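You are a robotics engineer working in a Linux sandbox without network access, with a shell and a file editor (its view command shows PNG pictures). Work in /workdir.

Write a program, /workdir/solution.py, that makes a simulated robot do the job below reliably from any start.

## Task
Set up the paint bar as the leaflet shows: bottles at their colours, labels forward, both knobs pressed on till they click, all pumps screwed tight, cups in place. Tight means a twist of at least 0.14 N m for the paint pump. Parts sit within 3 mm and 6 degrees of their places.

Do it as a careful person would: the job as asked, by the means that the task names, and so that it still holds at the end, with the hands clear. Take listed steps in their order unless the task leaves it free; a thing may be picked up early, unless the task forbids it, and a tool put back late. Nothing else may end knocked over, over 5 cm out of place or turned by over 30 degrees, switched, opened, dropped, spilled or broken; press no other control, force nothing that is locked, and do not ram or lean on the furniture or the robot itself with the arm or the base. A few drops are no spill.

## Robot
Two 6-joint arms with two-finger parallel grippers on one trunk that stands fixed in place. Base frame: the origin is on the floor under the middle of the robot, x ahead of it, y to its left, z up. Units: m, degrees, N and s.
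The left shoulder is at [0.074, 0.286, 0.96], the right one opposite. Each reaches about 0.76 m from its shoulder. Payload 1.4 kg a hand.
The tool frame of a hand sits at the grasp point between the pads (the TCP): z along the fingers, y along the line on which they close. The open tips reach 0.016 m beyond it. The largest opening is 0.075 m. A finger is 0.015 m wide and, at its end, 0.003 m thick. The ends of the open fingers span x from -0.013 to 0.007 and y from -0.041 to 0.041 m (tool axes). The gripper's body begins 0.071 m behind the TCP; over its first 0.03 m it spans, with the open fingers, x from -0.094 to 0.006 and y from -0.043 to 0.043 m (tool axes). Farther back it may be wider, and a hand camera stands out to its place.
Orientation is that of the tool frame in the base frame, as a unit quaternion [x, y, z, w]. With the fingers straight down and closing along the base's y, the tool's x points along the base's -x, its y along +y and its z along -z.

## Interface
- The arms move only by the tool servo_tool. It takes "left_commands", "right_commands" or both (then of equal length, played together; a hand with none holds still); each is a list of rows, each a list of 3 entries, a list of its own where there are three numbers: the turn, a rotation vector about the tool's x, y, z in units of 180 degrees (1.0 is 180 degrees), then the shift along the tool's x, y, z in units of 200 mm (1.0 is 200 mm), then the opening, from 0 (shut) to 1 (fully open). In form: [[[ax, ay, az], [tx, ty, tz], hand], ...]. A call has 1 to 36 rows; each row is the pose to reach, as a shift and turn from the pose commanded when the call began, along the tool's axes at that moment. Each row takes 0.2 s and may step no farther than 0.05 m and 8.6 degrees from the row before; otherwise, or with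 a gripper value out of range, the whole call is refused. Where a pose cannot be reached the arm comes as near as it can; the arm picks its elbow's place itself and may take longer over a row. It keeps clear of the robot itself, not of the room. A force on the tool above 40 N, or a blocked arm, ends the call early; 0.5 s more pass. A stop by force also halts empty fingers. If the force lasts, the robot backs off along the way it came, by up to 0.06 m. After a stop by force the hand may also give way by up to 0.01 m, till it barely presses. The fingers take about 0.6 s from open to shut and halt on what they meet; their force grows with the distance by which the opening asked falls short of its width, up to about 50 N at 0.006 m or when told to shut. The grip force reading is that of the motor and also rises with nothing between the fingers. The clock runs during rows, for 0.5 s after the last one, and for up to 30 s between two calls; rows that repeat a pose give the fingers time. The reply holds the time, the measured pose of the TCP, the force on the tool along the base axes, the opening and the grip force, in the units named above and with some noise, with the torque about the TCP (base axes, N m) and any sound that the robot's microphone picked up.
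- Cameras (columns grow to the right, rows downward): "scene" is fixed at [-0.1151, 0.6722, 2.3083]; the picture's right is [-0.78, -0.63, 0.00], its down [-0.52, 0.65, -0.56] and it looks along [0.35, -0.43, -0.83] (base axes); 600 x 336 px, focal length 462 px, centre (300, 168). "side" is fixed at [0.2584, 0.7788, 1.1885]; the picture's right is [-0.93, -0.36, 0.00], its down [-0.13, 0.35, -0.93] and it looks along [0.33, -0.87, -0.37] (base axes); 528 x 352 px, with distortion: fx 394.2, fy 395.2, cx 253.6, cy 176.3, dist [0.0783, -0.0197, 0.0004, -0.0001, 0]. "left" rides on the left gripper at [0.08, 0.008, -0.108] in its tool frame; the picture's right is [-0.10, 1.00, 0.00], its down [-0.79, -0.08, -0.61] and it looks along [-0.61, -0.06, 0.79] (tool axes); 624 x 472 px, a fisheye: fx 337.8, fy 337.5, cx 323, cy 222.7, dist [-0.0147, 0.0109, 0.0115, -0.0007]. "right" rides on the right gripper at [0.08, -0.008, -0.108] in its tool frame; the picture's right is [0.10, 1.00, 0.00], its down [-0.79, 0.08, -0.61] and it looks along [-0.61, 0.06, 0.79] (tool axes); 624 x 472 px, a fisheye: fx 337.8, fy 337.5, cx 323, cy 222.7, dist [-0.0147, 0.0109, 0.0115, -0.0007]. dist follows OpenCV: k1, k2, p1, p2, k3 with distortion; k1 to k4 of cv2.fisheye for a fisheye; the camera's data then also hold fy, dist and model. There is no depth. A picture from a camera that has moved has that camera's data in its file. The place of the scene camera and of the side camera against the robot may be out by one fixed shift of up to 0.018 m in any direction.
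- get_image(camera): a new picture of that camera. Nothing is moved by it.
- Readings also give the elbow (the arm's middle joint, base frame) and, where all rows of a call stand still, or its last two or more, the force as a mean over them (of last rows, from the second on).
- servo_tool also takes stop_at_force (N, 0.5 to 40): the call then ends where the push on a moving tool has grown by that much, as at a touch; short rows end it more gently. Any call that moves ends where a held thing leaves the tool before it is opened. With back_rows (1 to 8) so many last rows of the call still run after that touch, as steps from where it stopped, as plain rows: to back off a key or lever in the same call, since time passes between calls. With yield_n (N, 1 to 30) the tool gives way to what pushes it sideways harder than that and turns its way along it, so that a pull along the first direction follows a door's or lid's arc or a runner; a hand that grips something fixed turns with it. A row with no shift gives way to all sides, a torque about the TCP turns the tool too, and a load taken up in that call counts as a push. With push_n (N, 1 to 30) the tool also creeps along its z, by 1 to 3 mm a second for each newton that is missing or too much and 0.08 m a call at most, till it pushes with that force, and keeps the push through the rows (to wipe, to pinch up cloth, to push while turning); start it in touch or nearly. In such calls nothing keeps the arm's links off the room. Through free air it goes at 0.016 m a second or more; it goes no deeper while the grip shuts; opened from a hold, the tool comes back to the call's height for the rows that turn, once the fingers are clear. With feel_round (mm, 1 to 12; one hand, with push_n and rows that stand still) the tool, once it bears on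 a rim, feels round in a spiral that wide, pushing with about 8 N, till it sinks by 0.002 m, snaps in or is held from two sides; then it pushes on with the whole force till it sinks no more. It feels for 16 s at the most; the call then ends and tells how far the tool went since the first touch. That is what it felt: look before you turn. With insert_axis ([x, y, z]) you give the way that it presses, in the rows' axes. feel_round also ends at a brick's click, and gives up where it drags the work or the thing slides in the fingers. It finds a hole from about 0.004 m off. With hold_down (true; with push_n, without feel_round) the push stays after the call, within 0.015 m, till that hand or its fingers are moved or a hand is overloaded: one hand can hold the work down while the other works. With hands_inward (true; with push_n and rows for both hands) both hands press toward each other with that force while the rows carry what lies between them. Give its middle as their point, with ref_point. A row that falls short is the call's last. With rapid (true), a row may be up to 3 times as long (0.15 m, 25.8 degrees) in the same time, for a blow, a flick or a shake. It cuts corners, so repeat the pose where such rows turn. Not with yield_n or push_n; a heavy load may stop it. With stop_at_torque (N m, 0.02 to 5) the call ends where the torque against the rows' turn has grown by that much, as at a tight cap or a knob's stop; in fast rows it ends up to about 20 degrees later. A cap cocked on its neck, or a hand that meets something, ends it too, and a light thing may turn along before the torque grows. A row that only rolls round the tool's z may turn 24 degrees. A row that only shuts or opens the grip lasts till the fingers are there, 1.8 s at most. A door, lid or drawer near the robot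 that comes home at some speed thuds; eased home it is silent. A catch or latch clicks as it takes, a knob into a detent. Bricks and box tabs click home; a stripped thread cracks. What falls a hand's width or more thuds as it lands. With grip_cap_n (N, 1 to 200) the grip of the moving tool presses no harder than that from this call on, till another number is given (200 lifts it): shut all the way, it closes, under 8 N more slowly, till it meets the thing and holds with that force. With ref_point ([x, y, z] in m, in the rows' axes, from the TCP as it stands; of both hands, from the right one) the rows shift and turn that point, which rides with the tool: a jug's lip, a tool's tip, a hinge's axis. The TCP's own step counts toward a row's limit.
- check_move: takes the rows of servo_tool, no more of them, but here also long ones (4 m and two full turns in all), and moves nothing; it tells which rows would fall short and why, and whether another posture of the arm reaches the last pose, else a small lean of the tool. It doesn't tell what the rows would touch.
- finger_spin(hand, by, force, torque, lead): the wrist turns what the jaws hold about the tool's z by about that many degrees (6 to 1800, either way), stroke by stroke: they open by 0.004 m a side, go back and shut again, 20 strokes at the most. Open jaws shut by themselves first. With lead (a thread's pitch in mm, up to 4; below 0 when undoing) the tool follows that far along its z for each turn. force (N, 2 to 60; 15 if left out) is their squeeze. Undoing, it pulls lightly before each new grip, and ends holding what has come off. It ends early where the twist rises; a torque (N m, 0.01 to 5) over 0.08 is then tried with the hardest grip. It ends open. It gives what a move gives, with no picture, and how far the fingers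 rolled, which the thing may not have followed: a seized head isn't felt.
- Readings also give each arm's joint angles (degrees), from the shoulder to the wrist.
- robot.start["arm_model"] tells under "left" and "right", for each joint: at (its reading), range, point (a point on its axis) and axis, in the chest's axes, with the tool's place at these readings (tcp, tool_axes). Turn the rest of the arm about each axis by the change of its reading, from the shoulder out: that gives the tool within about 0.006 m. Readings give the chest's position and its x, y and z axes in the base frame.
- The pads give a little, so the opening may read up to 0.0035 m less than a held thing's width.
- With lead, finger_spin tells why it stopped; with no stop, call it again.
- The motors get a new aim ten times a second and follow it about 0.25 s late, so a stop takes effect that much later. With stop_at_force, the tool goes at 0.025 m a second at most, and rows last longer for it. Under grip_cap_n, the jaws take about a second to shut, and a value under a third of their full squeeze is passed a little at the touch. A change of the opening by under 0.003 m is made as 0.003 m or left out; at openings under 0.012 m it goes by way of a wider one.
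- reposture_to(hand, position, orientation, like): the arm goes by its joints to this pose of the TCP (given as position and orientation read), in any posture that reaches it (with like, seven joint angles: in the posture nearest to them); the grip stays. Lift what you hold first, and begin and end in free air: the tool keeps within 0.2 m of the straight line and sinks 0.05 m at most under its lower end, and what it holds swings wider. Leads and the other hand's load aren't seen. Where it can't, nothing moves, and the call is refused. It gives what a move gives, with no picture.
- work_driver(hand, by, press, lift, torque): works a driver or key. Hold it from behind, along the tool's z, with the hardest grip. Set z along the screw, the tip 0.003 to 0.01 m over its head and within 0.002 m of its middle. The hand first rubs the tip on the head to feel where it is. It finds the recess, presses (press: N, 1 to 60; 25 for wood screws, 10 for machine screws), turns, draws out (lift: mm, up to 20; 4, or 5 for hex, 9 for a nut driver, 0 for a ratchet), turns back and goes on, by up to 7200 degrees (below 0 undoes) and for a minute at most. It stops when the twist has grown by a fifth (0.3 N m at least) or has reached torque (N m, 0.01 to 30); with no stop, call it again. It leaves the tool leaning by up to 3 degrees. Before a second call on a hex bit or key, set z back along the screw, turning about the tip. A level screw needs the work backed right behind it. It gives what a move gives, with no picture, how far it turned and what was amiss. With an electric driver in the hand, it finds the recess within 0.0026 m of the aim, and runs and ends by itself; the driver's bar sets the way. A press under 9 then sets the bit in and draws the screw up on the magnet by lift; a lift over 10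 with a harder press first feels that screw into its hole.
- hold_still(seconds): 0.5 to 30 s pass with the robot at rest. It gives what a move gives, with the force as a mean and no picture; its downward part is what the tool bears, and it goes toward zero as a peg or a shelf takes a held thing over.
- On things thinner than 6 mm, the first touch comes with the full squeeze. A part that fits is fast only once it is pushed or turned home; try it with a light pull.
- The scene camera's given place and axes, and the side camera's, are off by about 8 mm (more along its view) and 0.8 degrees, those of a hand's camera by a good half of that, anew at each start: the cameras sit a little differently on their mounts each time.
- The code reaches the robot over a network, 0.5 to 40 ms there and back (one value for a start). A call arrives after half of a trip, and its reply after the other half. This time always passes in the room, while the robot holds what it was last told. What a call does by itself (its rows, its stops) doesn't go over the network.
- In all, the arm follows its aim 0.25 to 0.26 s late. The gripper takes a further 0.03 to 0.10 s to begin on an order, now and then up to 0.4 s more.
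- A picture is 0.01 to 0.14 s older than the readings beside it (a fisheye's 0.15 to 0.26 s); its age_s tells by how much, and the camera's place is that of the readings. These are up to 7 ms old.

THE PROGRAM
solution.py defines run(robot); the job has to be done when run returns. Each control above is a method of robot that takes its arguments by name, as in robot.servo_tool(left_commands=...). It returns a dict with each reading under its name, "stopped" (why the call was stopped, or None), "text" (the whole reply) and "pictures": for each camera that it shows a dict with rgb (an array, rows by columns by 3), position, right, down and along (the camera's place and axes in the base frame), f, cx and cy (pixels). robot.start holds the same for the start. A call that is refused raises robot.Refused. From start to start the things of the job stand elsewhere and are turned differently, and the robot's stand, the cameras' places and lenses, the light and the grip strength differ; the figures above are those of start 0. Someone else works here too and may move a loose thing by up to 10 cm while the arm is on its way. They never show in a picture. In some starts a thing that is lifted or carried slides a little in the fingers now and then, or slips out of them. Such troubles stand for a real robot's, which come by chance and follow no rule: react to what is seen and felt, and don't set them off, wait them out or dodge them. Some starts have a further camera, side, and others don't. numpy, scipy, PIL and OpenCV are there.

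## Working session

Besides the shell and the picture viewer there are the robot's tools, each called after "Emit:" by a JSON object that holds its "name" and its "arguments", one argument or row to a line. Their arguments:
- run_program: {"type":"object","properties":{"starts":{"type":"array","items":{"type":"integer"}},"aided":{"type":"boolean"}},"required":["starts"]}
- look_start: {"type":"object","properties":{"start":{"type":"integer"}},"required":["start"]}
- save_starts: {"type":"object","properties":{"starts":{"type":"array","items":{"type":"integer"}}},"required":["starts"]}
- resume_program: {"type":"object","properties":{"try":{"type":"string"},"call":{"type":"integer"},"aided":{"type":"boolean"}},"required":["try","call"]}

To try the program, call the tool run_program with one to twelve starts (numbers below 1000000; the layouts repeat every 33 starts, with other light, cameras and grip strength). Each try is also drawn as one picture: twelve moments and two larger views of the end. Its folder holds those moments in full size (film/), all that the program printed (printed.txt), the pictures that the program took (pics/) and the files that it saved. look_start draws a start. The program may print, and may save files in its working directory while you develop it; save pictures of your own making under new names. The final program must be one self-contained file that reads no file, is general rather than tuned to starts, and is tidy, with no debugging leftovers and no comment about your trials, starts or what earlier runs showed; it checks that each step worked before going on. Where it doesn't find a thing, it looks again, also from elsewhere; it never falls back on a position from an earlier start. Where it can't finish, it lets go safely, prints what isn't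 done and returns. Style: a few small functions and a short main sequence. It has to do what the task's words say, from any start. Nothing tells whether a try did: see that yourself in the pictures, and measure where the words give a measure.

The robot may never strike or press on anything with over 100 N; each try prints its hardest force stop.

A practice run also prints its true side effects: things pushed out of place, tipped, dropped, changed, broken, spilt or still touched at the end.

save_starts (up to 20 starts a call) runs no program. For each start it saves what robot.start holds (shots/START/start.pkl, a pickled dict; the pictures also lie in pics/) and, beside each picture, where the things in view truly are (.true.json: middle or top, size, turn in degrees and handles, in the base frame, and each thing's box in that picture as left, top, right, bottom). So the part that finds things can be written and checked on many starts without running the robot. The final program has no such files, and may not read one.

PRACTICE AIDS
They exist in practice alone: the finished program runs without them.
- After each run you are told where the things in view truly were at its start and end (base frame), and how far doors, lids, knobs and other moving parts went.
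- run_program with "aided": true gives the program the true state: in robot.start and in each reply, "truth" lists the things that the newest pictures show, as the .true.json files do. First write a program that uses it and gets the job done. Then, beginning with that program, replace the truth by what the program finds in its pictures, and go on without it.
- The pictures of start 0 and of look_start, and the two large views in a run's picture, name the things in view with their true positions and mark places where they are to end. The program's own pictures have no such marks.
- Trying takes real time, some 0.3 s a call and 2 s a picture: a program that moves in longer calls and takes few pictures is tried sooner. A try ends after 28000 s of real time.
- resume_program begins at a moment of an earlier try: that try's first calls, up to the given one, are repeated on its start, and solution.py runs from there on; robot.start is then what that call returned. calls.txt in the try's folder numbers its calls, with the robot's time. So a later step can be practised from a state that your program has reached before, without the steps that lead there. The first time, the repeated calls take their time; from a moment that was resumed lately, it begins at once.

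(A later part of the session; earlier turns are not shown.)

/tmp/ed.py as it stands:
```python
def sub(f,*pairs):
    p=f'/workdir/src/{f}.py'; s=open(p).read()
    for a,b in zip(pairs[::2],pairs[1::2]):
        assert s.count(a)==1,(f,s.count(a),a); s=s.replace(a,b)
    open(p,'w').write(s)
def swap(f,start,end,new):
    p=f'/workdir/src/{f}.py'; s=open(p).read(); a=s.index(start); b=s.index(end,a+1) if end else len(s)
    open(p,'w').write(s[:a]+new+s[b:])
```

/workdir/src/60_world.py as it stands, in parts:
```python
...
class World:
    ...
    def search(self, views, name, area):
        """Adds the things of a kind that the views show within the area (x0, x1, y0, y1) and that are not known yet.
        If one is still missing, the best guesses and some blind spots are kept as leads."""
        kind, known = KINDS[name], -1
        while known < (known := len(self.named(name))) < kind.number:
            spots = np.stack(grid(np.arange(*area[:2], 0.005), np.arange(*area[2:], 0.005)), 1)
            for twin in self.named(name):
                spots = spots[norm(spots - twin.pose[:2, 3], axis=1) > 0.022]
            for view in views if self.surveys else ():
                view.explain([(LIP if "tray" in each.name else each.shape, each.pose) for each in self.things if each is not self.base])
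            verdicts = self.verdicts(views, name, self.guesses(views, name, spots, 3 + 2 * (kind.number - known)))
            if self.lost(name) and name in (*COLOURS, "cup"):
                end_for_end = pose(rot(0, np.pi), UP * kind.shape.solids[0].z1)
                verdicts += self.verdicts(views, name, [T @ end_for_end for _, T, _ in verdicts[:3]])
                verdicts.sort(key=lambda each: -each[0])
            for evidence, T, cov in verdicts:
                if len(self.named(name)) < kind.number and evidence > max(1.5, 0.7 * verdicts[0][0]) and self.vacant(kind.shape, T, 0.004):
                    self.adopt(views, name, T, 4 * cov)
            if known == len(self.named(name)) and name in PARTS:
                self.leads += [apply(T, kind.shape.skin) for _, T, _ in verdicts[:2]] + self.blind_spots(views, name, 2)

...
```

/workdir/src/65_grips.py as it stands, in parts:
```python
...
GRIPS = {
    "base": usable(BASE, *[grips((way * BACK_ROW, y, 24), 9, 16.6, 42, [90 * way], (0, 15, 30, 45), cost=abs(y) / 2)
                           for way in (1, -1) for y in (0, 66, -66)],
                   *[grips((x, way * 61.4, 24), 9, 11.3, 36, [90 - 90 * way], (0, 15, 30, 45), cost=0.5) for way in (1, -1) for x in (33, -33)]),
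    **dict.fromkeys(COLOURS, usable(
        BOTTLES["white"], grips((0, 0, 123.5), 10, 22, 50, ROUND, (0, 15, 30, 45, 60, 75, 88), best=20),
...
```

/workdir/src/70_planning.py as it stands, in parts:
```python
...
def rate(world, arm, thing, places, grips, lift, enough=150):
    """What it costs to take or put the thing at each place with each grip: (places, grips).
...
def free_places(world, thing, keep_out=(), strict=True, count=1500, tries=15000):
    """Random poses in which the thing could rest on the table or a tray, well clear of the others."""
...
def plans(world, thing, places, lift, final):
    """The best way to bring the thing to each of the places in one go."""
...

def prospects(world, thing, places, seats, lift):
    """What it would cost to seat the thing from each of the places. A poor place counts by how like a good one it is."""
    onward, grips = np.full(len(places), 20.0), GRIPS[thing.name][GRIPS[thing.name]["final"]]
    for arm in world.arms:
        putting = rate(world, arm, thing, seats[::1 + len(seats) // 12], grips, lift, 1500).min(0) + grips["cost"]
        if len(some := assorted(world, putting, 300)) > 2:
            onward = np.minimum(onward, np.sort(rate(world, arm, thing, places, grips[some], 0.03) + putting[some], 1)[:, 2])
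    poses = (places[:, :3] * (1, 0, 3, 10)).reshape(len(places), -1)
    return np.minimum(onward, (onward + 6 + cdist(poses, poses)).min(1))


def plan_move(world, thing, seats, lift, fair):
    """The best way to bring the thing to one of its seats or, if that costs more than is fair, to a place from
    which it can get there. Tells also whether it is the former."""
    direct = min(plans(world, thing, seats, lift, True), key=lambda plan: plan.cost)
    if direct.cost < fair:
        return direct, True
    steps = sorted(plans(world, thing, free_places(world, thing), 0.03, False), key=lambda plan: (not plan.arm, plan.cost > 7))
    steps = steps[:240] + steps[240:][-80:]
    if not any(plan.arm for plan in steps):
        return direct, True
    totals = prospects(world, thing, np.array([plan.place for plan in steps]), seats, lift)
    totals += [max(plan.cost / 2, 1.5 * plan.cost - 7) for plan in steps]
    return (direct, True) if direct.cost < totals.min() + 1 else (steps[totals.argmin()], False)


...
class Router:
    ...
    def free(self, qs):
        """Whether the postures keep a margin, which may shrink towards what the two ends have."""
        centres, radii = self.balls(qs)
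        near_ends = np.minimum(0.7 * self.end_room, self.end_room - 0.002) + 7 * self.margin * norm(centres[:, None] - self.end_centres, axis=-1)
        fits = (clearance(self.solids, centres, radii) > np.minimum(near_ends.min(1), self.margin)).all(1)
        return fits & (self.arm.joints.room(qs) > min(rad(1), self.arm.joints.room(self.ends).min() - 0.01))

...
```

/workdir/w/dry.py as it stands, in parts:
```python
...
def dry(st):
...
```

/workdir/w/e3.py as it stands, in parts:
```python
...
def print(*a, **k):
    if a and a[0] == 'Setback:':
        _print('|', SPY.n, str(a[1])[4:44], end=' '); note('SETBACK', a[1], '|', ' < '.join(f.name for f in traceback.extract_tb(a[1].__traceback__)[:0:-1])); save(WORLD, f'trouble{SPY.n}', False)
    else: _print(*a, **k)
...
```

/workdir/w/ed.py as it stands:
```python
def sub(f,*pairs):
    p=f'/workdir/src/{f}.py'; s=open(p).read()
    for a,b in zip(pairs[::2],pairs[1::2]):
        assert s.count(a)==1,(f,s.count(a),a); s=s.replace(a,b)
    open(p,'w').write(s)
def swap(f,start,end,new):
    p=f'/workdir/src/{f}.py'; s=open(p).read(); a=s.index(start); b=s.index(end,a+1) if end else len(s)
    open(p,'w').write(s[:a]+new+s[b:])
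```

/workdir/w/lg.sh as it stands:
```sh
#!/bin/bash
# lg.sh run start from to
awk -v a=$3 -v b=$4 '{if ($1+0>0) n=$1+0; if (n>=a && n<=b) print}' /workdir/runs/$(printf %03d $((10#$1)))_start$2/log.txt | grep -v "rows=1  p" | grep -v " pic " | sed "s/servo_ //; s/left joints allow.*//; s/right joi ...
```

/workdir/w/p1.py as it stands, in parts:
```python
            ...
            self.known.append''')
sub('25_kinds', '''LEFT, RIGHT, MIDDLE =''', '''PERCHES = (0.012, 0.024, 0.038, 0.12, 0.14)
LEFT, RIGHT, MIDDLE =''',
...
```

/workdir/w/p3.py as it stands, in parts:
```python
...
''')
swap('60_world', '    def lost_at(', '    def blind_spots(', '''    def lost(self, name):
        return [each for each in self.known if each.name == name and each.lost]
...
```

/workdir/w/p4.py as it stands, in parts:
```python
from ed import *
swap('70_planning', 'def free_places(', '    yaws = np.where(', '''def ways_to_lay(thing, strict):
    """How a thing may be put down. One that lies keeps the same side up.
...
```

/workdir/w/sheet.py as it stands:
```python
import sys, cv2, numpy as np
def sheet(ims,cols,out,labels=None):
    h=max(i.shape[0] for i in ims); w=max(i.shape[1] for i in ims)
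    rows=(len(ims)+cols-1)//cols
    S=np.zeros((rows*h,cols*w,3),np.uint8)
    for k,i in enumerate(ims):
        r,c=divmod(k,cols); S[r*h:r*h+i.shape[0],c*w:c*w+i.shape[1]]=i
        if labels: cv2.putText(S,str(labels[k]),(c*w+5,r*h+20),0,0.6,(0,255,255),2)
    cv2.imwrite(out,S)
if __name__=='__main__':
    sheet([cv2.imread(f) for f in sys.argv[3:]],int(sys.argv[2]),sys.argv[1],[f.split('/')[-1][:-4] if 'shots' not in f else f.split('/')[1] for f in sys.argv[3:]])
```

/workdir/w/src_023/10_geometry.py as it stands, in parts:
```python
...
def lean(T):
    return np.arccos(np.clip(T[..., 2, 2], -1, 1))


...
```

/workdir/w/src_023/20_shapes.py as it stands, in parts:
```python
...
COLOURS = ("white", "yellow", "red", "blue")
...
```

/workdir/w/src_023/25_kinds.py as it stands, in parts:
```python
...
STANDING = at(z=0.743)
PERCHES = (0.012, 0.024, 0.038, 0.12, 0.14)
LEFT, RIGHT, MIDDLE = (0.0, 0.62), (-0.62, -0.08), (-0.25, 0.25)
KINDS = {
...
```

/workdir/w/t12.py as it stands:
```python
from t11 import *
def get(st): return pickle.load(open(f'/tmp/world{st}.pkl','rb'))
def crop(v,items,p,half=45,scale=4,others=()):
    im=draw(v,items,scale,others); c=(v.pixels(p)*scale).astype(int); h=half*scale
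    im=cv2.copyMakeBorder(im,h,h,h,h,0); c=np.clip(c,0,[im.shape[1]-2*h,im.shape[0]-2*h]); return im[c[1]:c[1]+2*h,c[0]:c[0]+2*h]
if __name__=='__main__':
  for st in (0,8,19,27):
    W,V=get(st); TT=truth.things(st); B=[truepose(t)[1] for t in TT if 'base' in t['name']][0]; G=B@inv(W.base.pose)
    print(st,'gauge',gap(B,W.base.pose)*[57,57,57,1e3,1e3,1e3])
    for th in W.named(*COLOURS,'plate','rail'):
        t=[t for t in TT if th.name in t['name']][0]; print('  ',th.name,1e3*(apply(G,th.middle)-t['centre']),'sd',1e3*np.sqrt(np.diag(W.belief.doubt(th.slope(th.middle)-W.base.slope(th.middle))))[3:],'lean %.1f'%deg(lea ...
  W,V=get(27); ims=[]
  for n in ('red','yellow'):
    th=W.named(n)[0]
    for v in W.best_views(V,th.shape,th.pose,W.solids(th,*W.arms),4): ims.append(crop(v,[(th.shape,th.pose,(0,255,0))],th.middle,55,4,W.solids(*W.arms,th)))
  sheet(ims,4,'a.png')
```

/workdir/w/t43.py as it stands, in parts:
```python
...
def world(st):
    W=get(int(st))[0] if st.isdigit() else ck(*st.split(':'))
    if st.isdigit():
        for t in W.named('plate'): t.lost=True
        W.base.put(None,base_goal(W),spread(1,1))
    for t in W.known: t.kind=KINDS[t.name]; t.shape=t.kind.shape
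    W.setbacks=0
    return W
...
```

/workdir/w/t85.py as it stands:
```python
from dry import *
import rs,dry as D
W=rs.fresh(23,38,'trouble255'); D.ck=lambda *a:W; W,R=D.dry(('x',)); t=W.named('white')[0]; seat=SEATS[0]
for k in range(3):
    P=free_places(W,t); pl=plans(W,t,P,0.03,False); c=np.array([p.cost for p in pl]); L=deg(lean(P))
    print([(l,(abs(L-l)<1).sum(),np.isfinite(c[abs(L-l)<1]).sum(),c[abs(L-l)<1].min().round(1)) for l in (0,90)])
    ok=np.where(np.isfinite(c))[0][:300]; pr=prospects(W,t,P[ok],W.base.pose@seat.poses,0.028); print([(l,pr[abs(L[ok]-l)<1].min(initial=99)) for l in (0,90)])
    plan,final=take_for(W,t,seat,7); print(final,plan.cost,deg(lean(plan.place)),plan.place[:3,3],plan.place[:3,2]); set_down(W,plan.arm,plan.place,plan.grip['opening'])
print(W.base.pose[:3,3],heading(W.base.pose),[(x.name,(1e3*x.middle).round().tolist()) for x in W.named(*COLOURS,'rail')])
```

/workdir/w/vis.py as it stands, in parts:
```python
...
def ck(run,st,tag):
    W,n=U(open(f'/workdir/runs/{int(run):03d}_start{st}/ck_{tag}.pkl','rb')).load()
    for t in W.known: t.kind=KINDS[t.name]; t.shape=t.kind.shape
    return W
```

```bash
cd /workdir/w; cat > p5.py <<'E'
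from ed import *
sub('70_planning', '''def prospects(world, thing, places, seats, lift):
    """What it would cost to seat the thing from each of the places. A poor place counts by how like a good one it is."""
    onward, grips = np.full(len(places), 20.0), GRIPS[thing.name][GRIPS[thing.name]["final"]]
    for arm in world.arms:
        putting = rate(world, arm, thing, seats[::1 + len(seats) // 12], grips, lift, 1500).min(0) + grips["cost"]
''', '''def prospects(world, thing, places, goals, lift, final):
    """What it would cost to bring the thing to a goal from each of the places. A poor place counts by how like a good one it is."""
    onward, grips = np.full(len(places), 20.0), GRIPS[thing.name][GRIPS[thing.name]["final"] >= final]
    for arm in world.arms:
        putting = rate(world, arm, thing, goals, grips, lift, 1500).min(0) + grips["cost"]
''', '''    steps = sorted(plans(world, thing, free_places(world, thing), 0.03, False), key=lambda plan: (not plan.arm, plan.cost > 7))
''', '''    free = free_places(world, thing)
    steps = sorted(plans(world, thing, free, 0.03, False), key=lambda plan: (not plan.arm, plan.cost > 7))
''', '''    totals = prospects(world, thing, np.array([plan.place for plan in steps]), seats, lift)
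''', '''    places, standing = np.array([plan.place for plan in steps]), free[lean(free) < 0.5]
    totals = prospects(world, thing, places, seats[::1 + len(seats) // 12], lift, True)
    if thing.name in TOPPLING and lean(thing.pose) > 0.5 and len(standing):
        totals = np.minimum(totals, 3 + prospects(world, thing, places, standing[:40], 0.03, False))
''')
sub('60_world', '''name in (*COLOURS, "cup"):''', '''name in TOPPLING:''')
sub('25_kinds', '''PERCHES = (0.012, 0.024, 0.038, 0.12, 0.14)
''', '''TOPPLING = (*COLOURS, "cup")
PERCHES = (0.012, 0.024, 0.038, 0.12, 0.14)
''')
E
python p5.py; python t85.py; grep -n "def get" -A14 t12.py; ls ../runs/*/ck_survey.pkl | sed 's/.*runs\///; s/\/ck.*//' | awk -F_start '{printf "%d:%s:%s ", $2%33,$1,$2}' | tr ' ' '\n' | sort -n | tr '\n' ' '
```

```text
[(0, np.int64(1102), np.int64(0), np.float64(inf)), (90, np.int64(398), np.int64(76), np.float64(3.0))]
2:def get(st): return pickle.load(open(f'/tmp/world{st}.pkl','rb'))
3-def crop(v,items,p,half=45,scale=4,others=()):
4-    im=draw(v,items,scale,others); c=(v.pixels(p)*scale).astype(int); h=half*scale
5-    im=cv2.copyMakeBorder(im,h,h,h,h,0); c=np.clip(c,0,[im.shape[1]-2*h,im.shape[0]-2*h]); return im[c[1]:c[1]+2*h,c[0]:c[0]+2*h]
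6-if __name__=='__main__':
7-  for st in (0,8,19,27):
8-    W,V=get(st); TT=truth.things(st); B=[truepose(t)[1] for t in TT if 'base' in t['name']][0]; G=B@inv(W.base.pose)
9-    print(st,'gauge',gap(B,W.base.pose)*[57,57,57,1e3,1e3,1e3])
10-    for th in W.named(*COLOURS,'plate','rail'):
11-        t=[t for t in TT if th.name in t['name']][0]; print('  ',th.name,1e3*(apply(G,th.middle)-t['centre']),'sd',1e3*np.sqrt(np.diag(W.belief.doubt(th.slope(th.middle)-W.base.slope(th.middle))))[3:],'lean %.1f'%deg(lean(th.pose)))
12-  W,V=get(27); ims=[]
13-  for n in ('red','yellow'):
14-    th=W.named(n)[0]
15-    for v in W.best_views(V,th.shape,th.pose,W.solids(th,*W.arms),4): ims.append(crop(v,[(th.shape,th.pose,(0,255,0))],th.middle,55,4,W.solids(*W.arms,th)))
16-  sheet(ims,4,'a.png')
0:022:33 1:018:1 2:018:2 2:023:35 3:018:3 3:023:36 4:018:4 5:018:5 5:023:38 6:018:6 6:022:39 6:023:6 7:018:7 7:023:40 8:018:8 9:018:9 9:022:42 10:018:10 11:020:11 12:020:12 12:023:45 13:020:13 14:020:14 15:020:15 16:020:16 16:023:49 17:020:17 18:020:18 18:023:51 19:020:19 20:020:20 20:023:53 21:021:21 21:022:54 22:021:22 23:021:23 24:021:24 25:021:25 26:021:26 26:022:59 27:021:27 28:021:28 28:022:61 29:021:29 29:022:62 30:021:30 30:022:63 31:022:31 31:023:64 32:022:32 Traceback (most recent call last):
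  File "/workdir/w/t85.py", line 7, in <module>
    ok=np.where(np.isfinite(c))[0][:300]; pr=prospects(W,t,P[ok],W.base.pose@seat.poses,0.028); print([(l,pr[abs(L[ok]-l)<1].min(initial=99)) for l in (0,90)])
                                             ~~~~~~~~~^^^^^^^^^^^^^^^^^^^^^^^^^^^^^^^^^^^^^^^^
TypeError: prospects() missing 1 required positional argument: 'final'
```

```bash
cd /workdir/w; sed -i 's/seat.poses,0.028)/seat.poses,0.028,True)/' t85.py; python t85.py | grep -v "^\[(0" | cut -c1-100 | head -3; cat > all33.sh <<'E'
ls ../runs/*/ck_survey.pkl | sed 's/.*runs\///; s/\/ck.*//' | awk -F_start '{a[$2%33]=$1":"$2":survey"} END{for(k=0;k<33;k++) print a[k]}' > /tmp/all33.txt
(python dry.py $(sed -n '1~2p' /tmp/all33.txt) > d1.txt 2>&1 &); python dry.py $(sed -n '2~2p' /tmp/all33.txt) > d2.txt 2>&1
E
grep -n "def ck" -A5 vis.py; nohup bash all33.sh >/dev/null 2>&1 &
```

```text
False 7.032873559548243 90.0 [0.58 0.   0.76] [ 0.14 -0.99  0.  ]
False 3.4553379273806963 0.0 [ 0.58 -0.22  0.74] [0. 0. 1.]
73:def ck(run,st,tag):
74-    W,n=U(open(f'/workdir/runs/{int(run):03d}_start{st}/ck_{tag}.pkl','rb')).load()
75-    for t in W.known: t.kind=KINDS[t.name]; t.shape=t.kind.shape
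76-    return WTraceback (most recent call last):
  File "/workdir/w/t85.py", line 6, in <module>
    print([(l,(abs(L-l)<1).sum(),np.isfinite(c[abs(L-l)<1]).sum(),c[abs(L-l)<1].min().round(1)) for l in (0,90)])
                                                                  ~~~~~~~~~~~~~~~~~^^
    return umr_minimum(a, axis, None, out, keepdims, initial, where)
ValueError: zero-size array to reduction operation minimum which has no identity
```

```bash
cd /workdir/w; for st in 6 35 36 38 40 51 53 64; do grep -a "SETBACK" ../runs/023_start$st/log.txt | grep -av "forced drop\|no way to take\|no cup is\|fingers missed the \(white\|blue\)" | sed "s/^# *SETBACK/$st/; s/; the commanded pose is now the measured one//; s/take_stop < play < _p < follow < _f//; s/ < install//" | cut -c1-210; done
```

```text
6 the right arm was stopped in row 4 (right hand): the held thing left the tool |  < glide < take < take < take_for < fetch
6 the right arm was stopped in row 10 (right hand): the held thing left the tool |  < twist_on < turn_once < screw_on
6 the left arm cannot reach | follow < _f < glide < settle < reach_for < take < take < take_for < fetch
6 the right arm has met something | review < follow < _f < glide < settle < stir_in < lower_in < insert < insert
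6 the rail is not where it was | reach_for < take < take < take_for < fetch
35 the right arm was stopped in row 9 (right hand): the held thing left the tool |  < travel < insert < insert
38 the left arm has met something | review < follow < _f < glide < settle < line_up < lower_in < insert < insert
40 the left arm was stopped in row 16 (left hand): the held thing left the tool |  < travel < insert < insert
40 the cup is not to be seen over its seat | line_up < lower_in < insert < insert
40 the fingers do not get round the cup | reach_for < take < take < take_for < fetch
51 the white is the wrong way round | line_up < lower_in < insert < insert
53 the base is not where it was | reach_for < carry_base < place_base
53 the left arm cannot reach | follow < _f < glide < settle < reach_for < take < take < take_for < fetch
53 the rail does not sit in its seat | insert < insert
```

```bash
cd /workdir/w; F='s/ \(red\|yel\|blu\|rai\|pum\|pla\|kno\|cup\) [0-9.]*\/[0-9]*!*([0-9]*)//g'; W=170 ./lg.sh 23 51 60 215 | grep "^#" | sed "$F" | cut -c1-150 | head -24; echo; W=170 ./lg.sh 23 6 1545 1591 | grep -v "rows=[1-3] " | tail -16 | cut -c1-170
```

```text
# look 71 r bas 0.53/362(1)
# look 76 l whi 0.51/89(4)
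# look 80 l whi 0.41/89(1)
# look 84 l whi 0.59/101(3)
# look 87 l whi 0.44/101(1)
# take white left cost 2.3 tilt 45 w 22 signs [ 0. 0. -2. -1.2]
# look 91 l whi 0.45/84(2)
# look 94 l whi 0.45/86(1)
# look 99 l whi 0.47/66(1)
# width 23.0 white true [-324. 173.7 102. ] yaw -95 tilt 1 z [0.773, 0.91] | mine [-325.3 170.8 102.2] yaw 175.6 tilt 0.9
# look 109 l bas 0.50/198(3) whi 0.47/65(0)
# look 111 r bas 0.66/169(3) whi 0.53/80(2)
# SETBACK the white is the wrong way round | line_up < lower_in < insert < insert < install
# [trouble111] call 111 t=169 cpu=32
# look 113 l whi 0.47/64(1)
# missing []
# look 148 l whi 0.42/66(1)
# look 154 l whi 0.44/85(2)
# take white left cost 2.1 tilt 30 w 22 signs [ 0.4 -2. -3.6 -0.4]
# look 159 l whi 0.46/94(1)
# look 163 l whi 0.45/95(1)
# look 168 l whi 0.47/73(1)
# width 23.4 white true [-134.2 161.4 97. ] yaw 162 tilt 1 z [0.768, 0.905] | mine [-135.2 159.8 97.7] yaw 162.5 tilt 0.2
# look 173 l whi 0.55/73(0)

1560 t=2254.2 r rows=9 p=[ 481.6 -190.5 1029.5] F=[0.7, -0.1, 0.1] w=31.2 err=[-2.6 1.1 0.5] 0.1 
1563 t=2261.4 l rows=22 p=[ 411.4 70. 1073.6] F=[0.1, 0.6, 0.4] w=74.6 err=[-1.4 -0.3 -1.3] 0.6 
1564 t=2264.0 l rows=10 p=[ 370.6 -152.6 948. ] F=[-1.2, 1.0, 0.4] w=74.6 err=[0.8 2.2 1.2] 0.4 
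# look 1568 r bas 0.58/97(1) pum 0.44/45(0) kno 0.94/30(3)
# look 1570 l bas 0.67/91(1) pum 0.36/120(3) blu 0.49/48(3) red 0.56/13(1) yel 0.77/13(1) pla 0.54/38(1) kno 0.73/18(3) pum 0.47/64(0) pum 0.48/20(0)
1573 t=2272.0 r rows=8 p=[ 440.1 -192.1 992.4] F=[-0.3, -0.4, 0.1] w=31.2 err=[-0.4 0.3 -1.1] 0.1 P[-0. -0. -0.5]
# dip [0. 0.] [-0. -0.2 -8.2]
1574 t=2275.0 r rows=12 p=[ 439.7 -192. 912.5] F=[-0.7, -0.4, 2.6] w=31.2 err=[0.6 0.3 3.3] 0.5 
# look 1576 r bas 0.68/107(1) pum 0.49/37(0) red 0.53/19(1) yel 0.35/18!(0) pla 0.58/36(0) kno 0.73/19(1) pum 0.55/65(1) pum 0.47/49(0)
# look 1578 l bas 0.68/90(0) pum 0.50/66(1) blu 0.32/29!(1) red 0.55/13(0) yel 0.76/13(1) pla 0.52/34(1) kno 0.54/8!(2) pum 0.48/64(0) pum 0.49/19(0)
# look 1580 r bas 0.68/109(0) pum 0.45/37(1) red 0.55/19(1) yel 0.42/18!(1) pla 0.59/36(1) kno 0.77/19(1) pum 0.56/65(0) pum 0.47/49(0)
# look 1582 l bas 0.68/90(0) pum 0.52/65(0) blu 0.30/29!(1) red 0.55/13(1) yel 0.76/13(1) pla 0.56/34(1) kno 0.52/8!(2) pum 0.50/64(0) pum 0.50/19(0)
# look 1586 r bas 0.68/109(1) pum 0.48/38(1) red 0.52/18(1) yel 0.45/18(1) pla 0.55/37(1) kno 0.75/19(1) pum 0.58/65(0) pum 0.50/49(0)
# look 1588 l bas 0.68/90(0) pum 0.49/67(0) blu 0.35/29!(1) red 0.60/13(0) yel 0.72/13(1) pla 0.56/34(1) kno 0.50/8!(3) pum 0.48/64(0) pum 0.47/19(0)
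# SETBACK the right arm has met something | review < follow < _f < glide < settle < stir_in < lower_in < insert < insert < install
# [trouble1590] call 1590 t=2285 cpu=221
```

```bash
cd /workdir/w; F='s/ \(red\|yel\|blu\|rai\|pum\|pla\|kno\|whi\) [0-9.]*\/[0-9]*!*([0-9]*)//g'; W=190 ./lg.sh 23 40 1040 1122 | grep -v "^[0-9].*rows=[1-9][0-9] .*w=7" | sed "$F" | cut -c1-150 | tail -42; cat d1.txt d2.txt | wc -l
```

```text
# sits 6.2 cup true [-33. -24. 45.] yaw -105 tilt 8 z [0.766, 0.805] | mine [-34.9 -24.5 44.5] yaw -29.8 tilt 1.4
1083 t=1376.0 l rows=3 p=[372.5 246.8 815.6] F=[1.0, 0.3, -0.2] w=36.4 err=[-1.1 -0.8 -2.3] 0.5 
1084 t=1377.0 r rows=2 p=[401.1 43.3 924. ] F=[0.5, -0.3, -0.3] w=75.0 err=[-1.2 2. -2.3] 0.4 
# look 1086 l bas 0.60/98(1) cup 0.67/27(1)
# look 1088 r bas 0.56/205(1) cup 0.40/16!(1) cup 0.71/22(1)
1089 t=1379.9 l rows=2 p=[374.2 246.7 813.3] F=[0.5, -1.2, -0.5] w=36.4 err=[ 0.8 -0.4 0.7] 0.4 
# look 1091 l bas 0.62/100(1) cup 0.67/27(0)
# look 1093 r bas 0.56/203(0) cup 0.28/16!(1) cup 0.74/22(0)
1094 t=1382.8 l rows=2 p=[374.6 247.2 810.5] F=[0.3, 0.2, 0.0] w=36.4 err=[ 1.1 -0.1 1.9] 0.7 
1095 t=1383.7 l rows=2 p=[373. 247.7 807.2] F=[-0.8, 0.5, 0.0] w=36.4 err=[-0.6 0.6 -1.4] 0.7 
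1096 t=1384.7 l rows=2 p=[374.5 246.8 807.2] F=[0.6, 0.0, -0.5] w=36.4 err=[ 1. -0.3 -1.4] 0.1 
1097 t=1386.4 l rows=6 p=[374.5 248.9 802.2] F=[-0.2, 1.5, 3.3] w=36.4 err=[0.9 1.5 3.7] 0.9 P[-0. -0. -0.5]
# dip [0. 0.] [-1.7 1.2 -3.3]
1098 t=1392.9 l rows=30 p=[373.6 244.4 804.7] F=[-0.8, 0.1, 0.4] w=36.4 
1099 t=1397.5 l rows=20 p=[377.1 247. 805.1] F=[-1.1, -1.1, 2.7] w=36.4 err=[-0.9 2. 2.6] 0.7 P[0. 0. 0.]
1100 t=1399.3 l rows=6 p=[378.2 249.8 803.3] F=[-0.7, 0.5, 4.7] w=36.2 err=[1.2 2.5 4.9] 1.3 P[-0. -0. -0.5]
# dip [1.3 3.2] [-1.6 4.9 -2. ]
1101 t=1400.6 l rows=4 p=[378.6 251.6 810.5] F=[0.1, -0.2, -0.2] w=36.2 err=[-0.2 1.3 1. ] 0.4 P[0. 0. 0.]
1102 t=1401.6 l rows=2 p=[374.7 248.7 808.1] F=[0.7, -0.2, 0.6] w=36.2 err=[-0.6 1.6 -0.3] 0.2 
1103 t=1402.5 l rows=2 p=[374.9 244. 808.9] F=[-0.2, 1.0, -0.7] w=36.2 err=[-0.1 -1.6 0.5] 0.2 
1104 t=1403.4 l rows=2 p=[371.8 245.8 806.8] F=[-0.4, 0.1, 0.3] w=36.2 err=[-3.2 0.2 -1.6] 0.5 
1105 t=1405.2 l rows=6 p=[375.4 247.6 802.4] F=[-1.0, 0.3, 2.0] w=36.2 err=[0.3 1.1 4.1] 0.4 P[-0. -0. -0.5]
# dip [1.5 1.5] [ 1. 1.8 -2.9]
1106 t=1411.7 l rows=30 p=[376.2 243.7 804.4] F=[-1.2, 1.4, 0.8] w=36.2 
1107 t=1416.4 l rows=21 p=[381.2 244.4 805.7] F=[-0.3, -1.1, 1.3] w=36.2 err=[ 1.6 -0.2 3.4] 0.5 P[0. 0. 0.]
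1108 t=1418.0 l rows=5 p=[382.6 246.1 804.1] F=[0.0, 0.8, 3.3] w=36.2 err=[1.3 1.5 5.8] 1.0 P[-0. -0. -0.5]
# dip [4.1 7.5] [ 2.4 9.3 -1.1]
1109 t=1419.3 l rows=4 p=[383.6 247.2 810.7] F=[0.8, 0.7, 0.0] w=36.2 err=[0.4 0.9 1.4] 0.3 P[0. 0. 0.]
1110 t=1420.2 l rows=2 p=[372.7 250.4 809.7] F=[-0.5, -0.4, 0.6] w=36.2 err=[0.5 0.4 1.4] 0.3 
1111 t=1421.2 l rows=2 p=[370.5 248.7 807.8] F=[-0.3, 0.2, -0.2] w=36.2 err=[-1.5 0.2 -0.4] 0.2 
1112 t=1422.1 l rows=2 p=[371.8 248.1 808.3] F=[-0.4, 1.0, 0.2] w=36.2 err=[-0.2 -0.4 0.1] 0.1 
1113 t=1423.9 l rows=6 p=[374.8 248.4 801.3] F=[1.8, -0.4, 2.9] w=36.2 err=[ 2.9 -0.1 3.1] 1.0 P[-0. -0. -0.5]
# dip [-1.5 -1.5] [-1.5 1.8 -3.9]
1114 t=1430.4 l rows=30 p=[370.6 247.5 803.7] F=[-0.4, 0.9, -0.2] w=36.2 
1115 t=1436.3 l rows=27 p=[376.5 246.8 803.6] F=[-0.4, 0.3, 0.8] w=36.2 err=[0.1 0.8 1.4] 0.7 P[0. 0. 0.]
1116 t=1437.9 l rows=5 p=[379.2 249.1 800.8] F=[0.9, 0.5, 3.1] w=36.2 err=[2.6 1.9 2.6] 1.2 P[-0. -0. -0.5]
# dip [0.6 3. ] [-0.9 5.9 -4.3]
1117 t=1439.0 l rows=3 p=[380. 250.4 798.6] F=[0.2, 0.2, 3.2] w=36.0 err=[6.2 1.9 4.4] 1.9 P[-0. -0. -1.]
# look 1119 l bas 0.59/86(1) cup 0.26/22!(0)
# look 1121 r bas 0.56/172(1) cup 0.60/22(0)
# sits 5.5 cup true [-26. -27. 52.] yaw -120 tilt 52 z [0.763, 0.82] | mine [-35.4 -19.2 43.7] yaw -29.4 tilt 1.4
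1122 t=1442.3 l rows=4 p=[373.6 248.4 817.1] F=[0.0, -0.6, -0.3] w=35.8 err=[ 0.3 0.9 -0. ] 0.2 
0
```

```bash
cd /workdir/w; F='s/ \(red\|yel\|blu\|rai\|pum\|pla\|kno\|whi\) [0-9.]*\/[0-9]*!*([0-9]*)//g'; W=190 ./lg.sh 23 40 960 1083 | grep "^#" | sed "$F" | cut -c1-150 | tail -26; cat d1.txt d2.txt | cut -c1-100; ps aux | grep dry.py | head -3 | cut -c1-150
```

```text
# sits -0.5 cup true [ 34. -26. 38.] yaw -173 tilt 1 z [0.762, 0.795] | mine [ 33.1 -26.5 38.2] yaw 119.9 tilt 0.2
# look 977 r bas 0.56/188(0) cup 0.69/15(1) cup 0.76/22(1)
# sits -0.4
# done cup true [ 34. -26. 38.] yaw -173 tilt 0 z [0.762, 0.794] | mine [ 32.8 -27.5 38.8] yaw 120.0 tilt 0.3
# [cup13] call 977 t=1241 cpu=145
# take cup left cost 2.9 tilt 30 w 38 signs [0.]
# look 983 l cup 0.43/37!(1)
# look 986 l cup 0.41/37!(1)
# look 991 l cup 0.50/26(1)
# width 37.2 cup true [-390. -2. 51.] yaw 94 tilt 0 z [0.775, 0.807] | mine [-391.9 -3.5 51.1] yaw 100.6 tilt 1.4
# DROP cup err=[ 3.5 13.4 2. ] 8.0 
# SETBACK forced drop | _p < follow < _f < travel < insert < insert < install
# [trouble996] call 996 t=1274 cpu=147
# look 1000 l cup 0.16/37!(1) cup 0.80/22(1) cup 0.81/22(1)
# missing []
# take cup left cost 2.9 tilt 15 w 38 signs [0.]
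# look 1056 l cup 0.88/25(1)
# look 1060 l cup 0.91/25(0)
# look 1065 l cup 0.87/28(1)
# width 36.4 cup true [-313. -70. 52.] yaw -2 tilt 0 z [0.776, 0.808] | mine [-313.1 -70.7 52.3] yaw 71.7 tilt 0.6
# look 1072 l bas 0.57/99(1) cup 0.70/28(1)
# look 1074 r bas 0.58/203(0) cup 0.29/16!(1) cup 0.75/22(0)
# dip [0. 0.] [-0.6 1.4 -5.9]
# look 1080 l bas 0.53/95(1) cup 0.58/21(2)
# look 1082 r bas 0.60/170(0) cup 0.75/22(0)
# sits 6.2 cup true [-33. -24. 45.] yaw -105 tilt 8 z [0.766, 0.805] | mine [-34.9 -24.5 44.5] yaw -29.8 tilt 1.4
agent    11937  0.0  0.0   4320  2684 ?        S    02:19   0:00 grep dry.py
```

```bash
cd /workdir/w; python sv.py 23 40 1086:cup:60 1088:cup:50 1091:cup:60
```

```text
(no output)
```

View /workdir/w/a.png

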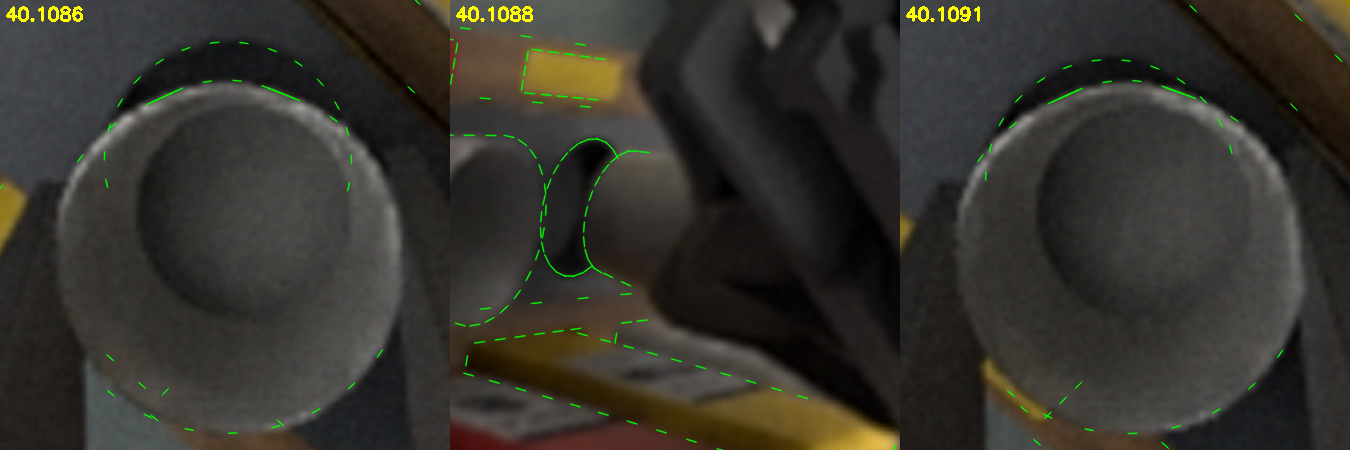

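```bash
cd /workdir/w; cat > t86.py <<'E'
import glob,re,collections
C=collections.defaultdict(list)
for f in sorted(glob.glob('/workdir/runs/02[0-3]_start*/log.txt')):
    cur=None
    for l in open(f,errors='ignore'):
        if l.startswith('#  take'): cur=[l.split()[2],f.split('/')[3][1:].replace('_start',':'),' '.join(l.split()[6:10]),0,[]]
        elif cur and l.startswith(('#  dip','#  hook')): cur[3]+=1
        elif cur and l.startswith('#  sits'):
            m=re.search(r'tilt (\d+)',l); cur[4].append(l.split()[2]+('t'+m[1] if m else ''))
        elif cur and (l.startswith('#  done') or 'SETBACK' in l) and (cur[3] or cur[4]):
            C['bottle' if cur[0] in ('white','yellow','red','blue') else cur[0]].append(cur+['done' in l]); cur=None
for k,v in C.items():
    print(k,len(v),'dips',dict(sorted(collections.Counter(x[3] for x in v).items())))
    for x in v:
        if len(x[4])>2 or x[3]>{'pump':5,'bottle':3,'rail':3}.get(k,2) or not x[5] and k!='pump': print('    ',*x[1:])
E
python t86.py | cut -c1-150
```

```text
bottle 148 dips {1: 113, 2: 19, 3: 11, 4: 1, 5: 1, 7: 1, 8: 1, 11: 1}
     20:18 tilt 45 w 22 5 ['1.0t0', '0.6'] True
     22:33 tilt 75 w 22 8 ['1.0t2', '0.9'] True
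     22:42 tilt 60 w 22 11 ['2.4t1', '0.7'] True
     23:38 tilt 30 w 22 7 ['1.9t0', '1.7'] True
     23:45 tilt 60 w 22 4 ['1.5t0', '1.0'] True
plate 32 dips {1: 18, 2: 8, 3: 2, 4: 2, 5: 1, 8: 1}
     20:11 tilt 20 w 42 3 ['0.5t0', '0.7'] True
     20:16 tilt 0 w 42 8 ['-0.7t0', '0.0'] True
     21:23 tilt 20 w 42 4 ['37.8t7', '0.9t0', '1.4'] True
     21:26 tilt 20 w 42 4 ['0.6t0', '0.8'] True
     21:27 tilt 30 w 42 3 ['0.9t1', '0.7'] True
     21:30 tilt 30 w 42 5 ['32.1t6', '34.8t7', '0.8t0', '0.7'] True
knob 65 dips {1: 39, 2: 8, 3: 4, 4: 2, 5: 4, 6: 1, 7: 2, 9: 1, 11: 1, 14: 1, 18: 1, 22: 1}
     20:12 tilt 38 w 18 4 ['5.6t3', '6.2t3', '3.9t3', '0.4'] True
     20:12 tilt 49 w 18 4 ['0.3t0', '0.2'] True
     20:13 tilt 20 w 18 5 ['16.1t6', '15.5t6', '14.9t6'] False
     20:13 tilt 41 w 18 3 ['6.0t0', '-0.8t0', '-0.5'] True
     20:15 tilt 37 w 18 18 ['5.5t90', '4.8t90', '4.7t90'] False
     20:15 tilt 27 w 18 9 ['0.9t90', '-1.4'] True
     20:16 tilt 19 w 18 22 ['7.5t5', '5.6t5', '2.1t3', '-0.3'] True
     20:16 tilt 11 w 18 3 ['0.8t1', '1.5'] True
     20:20 tilt 20 w 18 6 ['5.5t3', '2.2t3', '0.8'] True
     21:24 tilt 18 w 18 3 ['0.2t0', '0.2'] True
     21:25 tilt 42 w 18 5 ['-0.2t1', '0.1'] True
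     21:26 tilt 40 w 18 3 ['-0.5t0', '-0.1'] True
     21:30 tilt 28 w 18 7 ['0.3t0', '-0.1'] True
     22:33 tilt 37 w 18 7 ['5.5t90', '3.5'] True
     22:39 tilt 19 w 18 5 ['2.1t0', '1.7'] True
     23:35 tilt 10 w 18 14 ['-0.5t1', '-0.1'] True
     23:45 tilt 27 w 18 11 ['0.4t0', '0.2'] True
     23:6 tilt 20 w 18 5 ['1.8t0', '1.0'] True
pump 119 dips {1: 2, 2: 44, 3: 53, 4: 2, 5: 9, 7: 5, 9: 1, 11: 1, 16: 1, 22: 1}
     20:18 tilt 32 w 33 11 [] False
     21:22 tilt 20 w 33 7 ['0.2t0', '0.2'] True
     22:39 tilt 40 w 33 7 ['-0.2t0', '-0.1'] True
     22:54 tilt 40 w 33 7 ['-0.3t1', '-0.7'] True
     22:59 tilt 11 w 33 7 ['-0.1t1', '0.3'] True
     22:59 tilt 58 w 33 22 ['-0.9t0', '-0.9'] True
     22:62 tilt 13 w 33 7 ['-0.7t0', '-0.5'] True
     22:63 tilt 14 w 33 9 ['0.1t1', '-0.2'] True
     22:63 tilt 51 w 33 16 ['-0.2t1', '-0.6'] True
rail 33 dips {1: 30, 2: 1, 10: 1, 15: 1}
     23:38 tilt 40 w 32 10 [] False
     23:53 tilt 40 w 32 15 [] False
cup 120 dips {1: 116, 2: 2, 3: 1, 7: 1}
     21:24 tilt 30 w 38 3 ['4.7t5', '3.2t7', '3.2'] True
     21:30 tilt 46 w 38 1 ['8.2t0'] False
     23:40 tilt 15 w 38 7 ['6.2t8', '5.5t52'] False
```

```bash
cd /workdir/w; F='s/ \(red\|yel\|blu\|pum\|pla\|kno\|whi\|cup\) [0-9.]*\/[0-9]*!*([0-9]*)//g'; W=190 ./lg.sh 23 38 1205 1278 | grep "^#" | sed "$F" | cut -c1-150 | tail -26; echo; W=190 ./lg.sh 23 53 895 950 | grep "^#" | sed "$F" | cut -c1-150 | head -22
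```

```text
# look 1219 l bas 0.57/208(2) rai 0.20/147!(4)
# look 1221 r bas 0.62/194(3) rai 0.53/112(7)
# look 1225 l bas 0.53/247(1) rai 0.55/143(1)
# look 1227 r bas 0.63/192(0) rai 0.58/131(1)
# look 1231 l bas 0.55/243(1) rai 0.55/143(0)
# look 1233 r bas 0.64/193(0) rai 0.60/130(0)
# hook 0 [ 7. -17.7 5.5]
# hook 1 [ 7. -20.3 5.6]
# hook -1 [ 7. -22.8 5.4]
# hook 2 [ 6.9 -24.3 5.7]
# hook -2 [ 7.3 -27.6 5.6]
# look 1249 l bas 0.54/282(2) rai 0.56/143(0)
# look 1251 r bas 0.53/202(2) rai 0.65/101(1)
# look 1255 l bas 0.54/269(0) rai 0.58/143(0)
# look 1257 r bas 0.54/198(1) rai 0.68/101(1)
# hook 0 [ 10.8 -23. 5.4]
# hook 1 [ 11.5 -25.7 5.5]
# hook -1 [ 12.9 -25.1 5.6]
# hook 2 [ 12.7 -24. 5.8]
# hook -2 [ 13.6 -26.4 6.1]
# look 1272 l bas 0.54/232(1) rai 0.55/143(0)
# look 1274 r bas 0.58/122(0) rai 0.62/98(0)
# SETBACK the left arm has met something | review < follow < _f < glide < settle < line_up < lower_in < insert < insert < install
# [trouble1277] call 1277 t=2408 cpu=506

# missing []
# take rail left cost 4.2 tilt 40 w 32 signs [0.]
# look 910 l rai 0.64/165(1)
# look 914 l rai 0.62/155(1)
# look 919 l rai 0.16/144!(4)
# width 31.2 rail true [-207.1 54.6 42. ] yaw 80 tilt 18 z [0.766, 0.797] | mine [-216.7 54.4 43.6] yaw 80.4 tilt 0.2
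# look 926 l bas 0.58/222(2) rai 0.13/143!(5)
# look 928 r bas 0.65/195(2) rai 0.26/115!(6)
# hook 0 [ 1.3 -1.9 8.1]
# hook 1 [ 1.2 -1.3 7.6]
# hook -1 [ 1.6 -2.1 7.4]
# hook 2 [ 1.4 -1.6 7.4]
# hook -2 [ 2.5 -3.4 7.4]
# look 944 l bas 0.58/224(1) rai 0.18/135!(8)
# look 946 r bas 0.47/102(2) rai 0.32/86!(2)
# hook 0 [1.5 0.4 7.1]
# hook 1 [1.1 0.2 6.6]
```

```bash
cd /workdir/w; W=170 ./lg.sh 23 38 1200 1245 | grep -v "look\|rows=[12] " | cut -c1-165 | tail -18; python sv.py 23 38 1231 1233; cat d1.txt d2.txt | wc -l
```

```text
1213 t=2327.8 l rows=4 p=[417.7 -84.8 809.2] F=[-0.4, 1.0, -0.8] w=31.1 err=[ 0.2 -1.8 2.5] 0.5 
1215 t=2332.0 r rows=13 p=[ 408.5 -220.7 878.9] F=[-0.2, -0.4, -0.7] w=75.0 err=[ 1.8 -1.6 1.9] 0.5 
1222 t=2337.7 l rows=6 p=[420.5 -81.4 805.4] F=[-1.6, 1.6, 1.1] w=31.1 err=[ 1.4 -1.1 5.1] 0.5 
1234 t=2345.6 l rows=3 p=[421.6 -82.5 801.7] F=[-0.8, -0.6, 3.0] w=31.1 err=[ 2.8 -4.3 3. ] 1.0 
1237 t=2349.3 l rows=7 p=[418.9 -81.5 798.4] F=[-2.8, 1.3, 7.2] w=31.1 err=[ 1.8 -1.5 7.7] 0.9 P[-0. -0. -1.]
1238 t=2352.5 l rows=13 p=[402.7 -89.9 792.6] F=[-0.3, 4.2, 7.5] w=31.1 err=[-11.9 -7.3 2.8] 3.2 P[-2.5 -2.5 -1. ]
# hook 0 [ 7. -17.7 5.5]
1239 t=2354.6 l rows=8 p=[401.3 -90.1 792.8] F=[1.1, 0.7, 8.0] w=31.1 err=[-12.4 -7.6 3.1] 4.0 P[-2.5 -2.5 -1. ]
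# hook 1 [ 7. -20.3 5.6]
1240 t=2357.1 l rows=10 p=[400.2 -90.4 792.6] F=[-1.2, 2.0, 6.9] w=31.1 err=[-15.1 -7.7 2.8] 4.1 P[-2.5 -2.5 -1. ]
# hook -1 [ 7. -22.8 5.4]
1241 t=2359.8 l rows=11 p=[398.3 -90.2 792.7] F=[0.4, 0.1, 9.2] w=31.1 err=[-14.6 -7.7 3. ] 4.9 P[-2.5 -2.5 -1. ]
# hook 2 [ 6.9 -24.3 5.7]
1242 t=2362.6 l rows=11 p=[398.2 -90.4 792.6] F=[-1.9, 1.4, 4.7] w=31.1 err=[-17.9 -7.5 2.8] 4.8 P[-2.5 -2.5 -1. ]
# hook -2 [ 7.3 -27.6 5.6]
1243 t=2363.9 l rows=4 p=[406.5 -80.9 794.1] F=[-0.6, 0.0, 0.2] w=31.1 err=[-11.3 0.3 -10.2] 3.0 
1244 t=2365.5 r rows=5 p=[ 369. -230.1 955.9] F=[0.6, 0.3, -0.3] w=75.0 err=[-0.3 -0.3 -1.7] 0.7 
1245 t=2369.1 r rows=15 p=[ 267.6 -120.6 973.3] F=[0.3, 0.3, 0.0] w=75.0 err=[-0. -0.1 1.5] 0.4 
2
```

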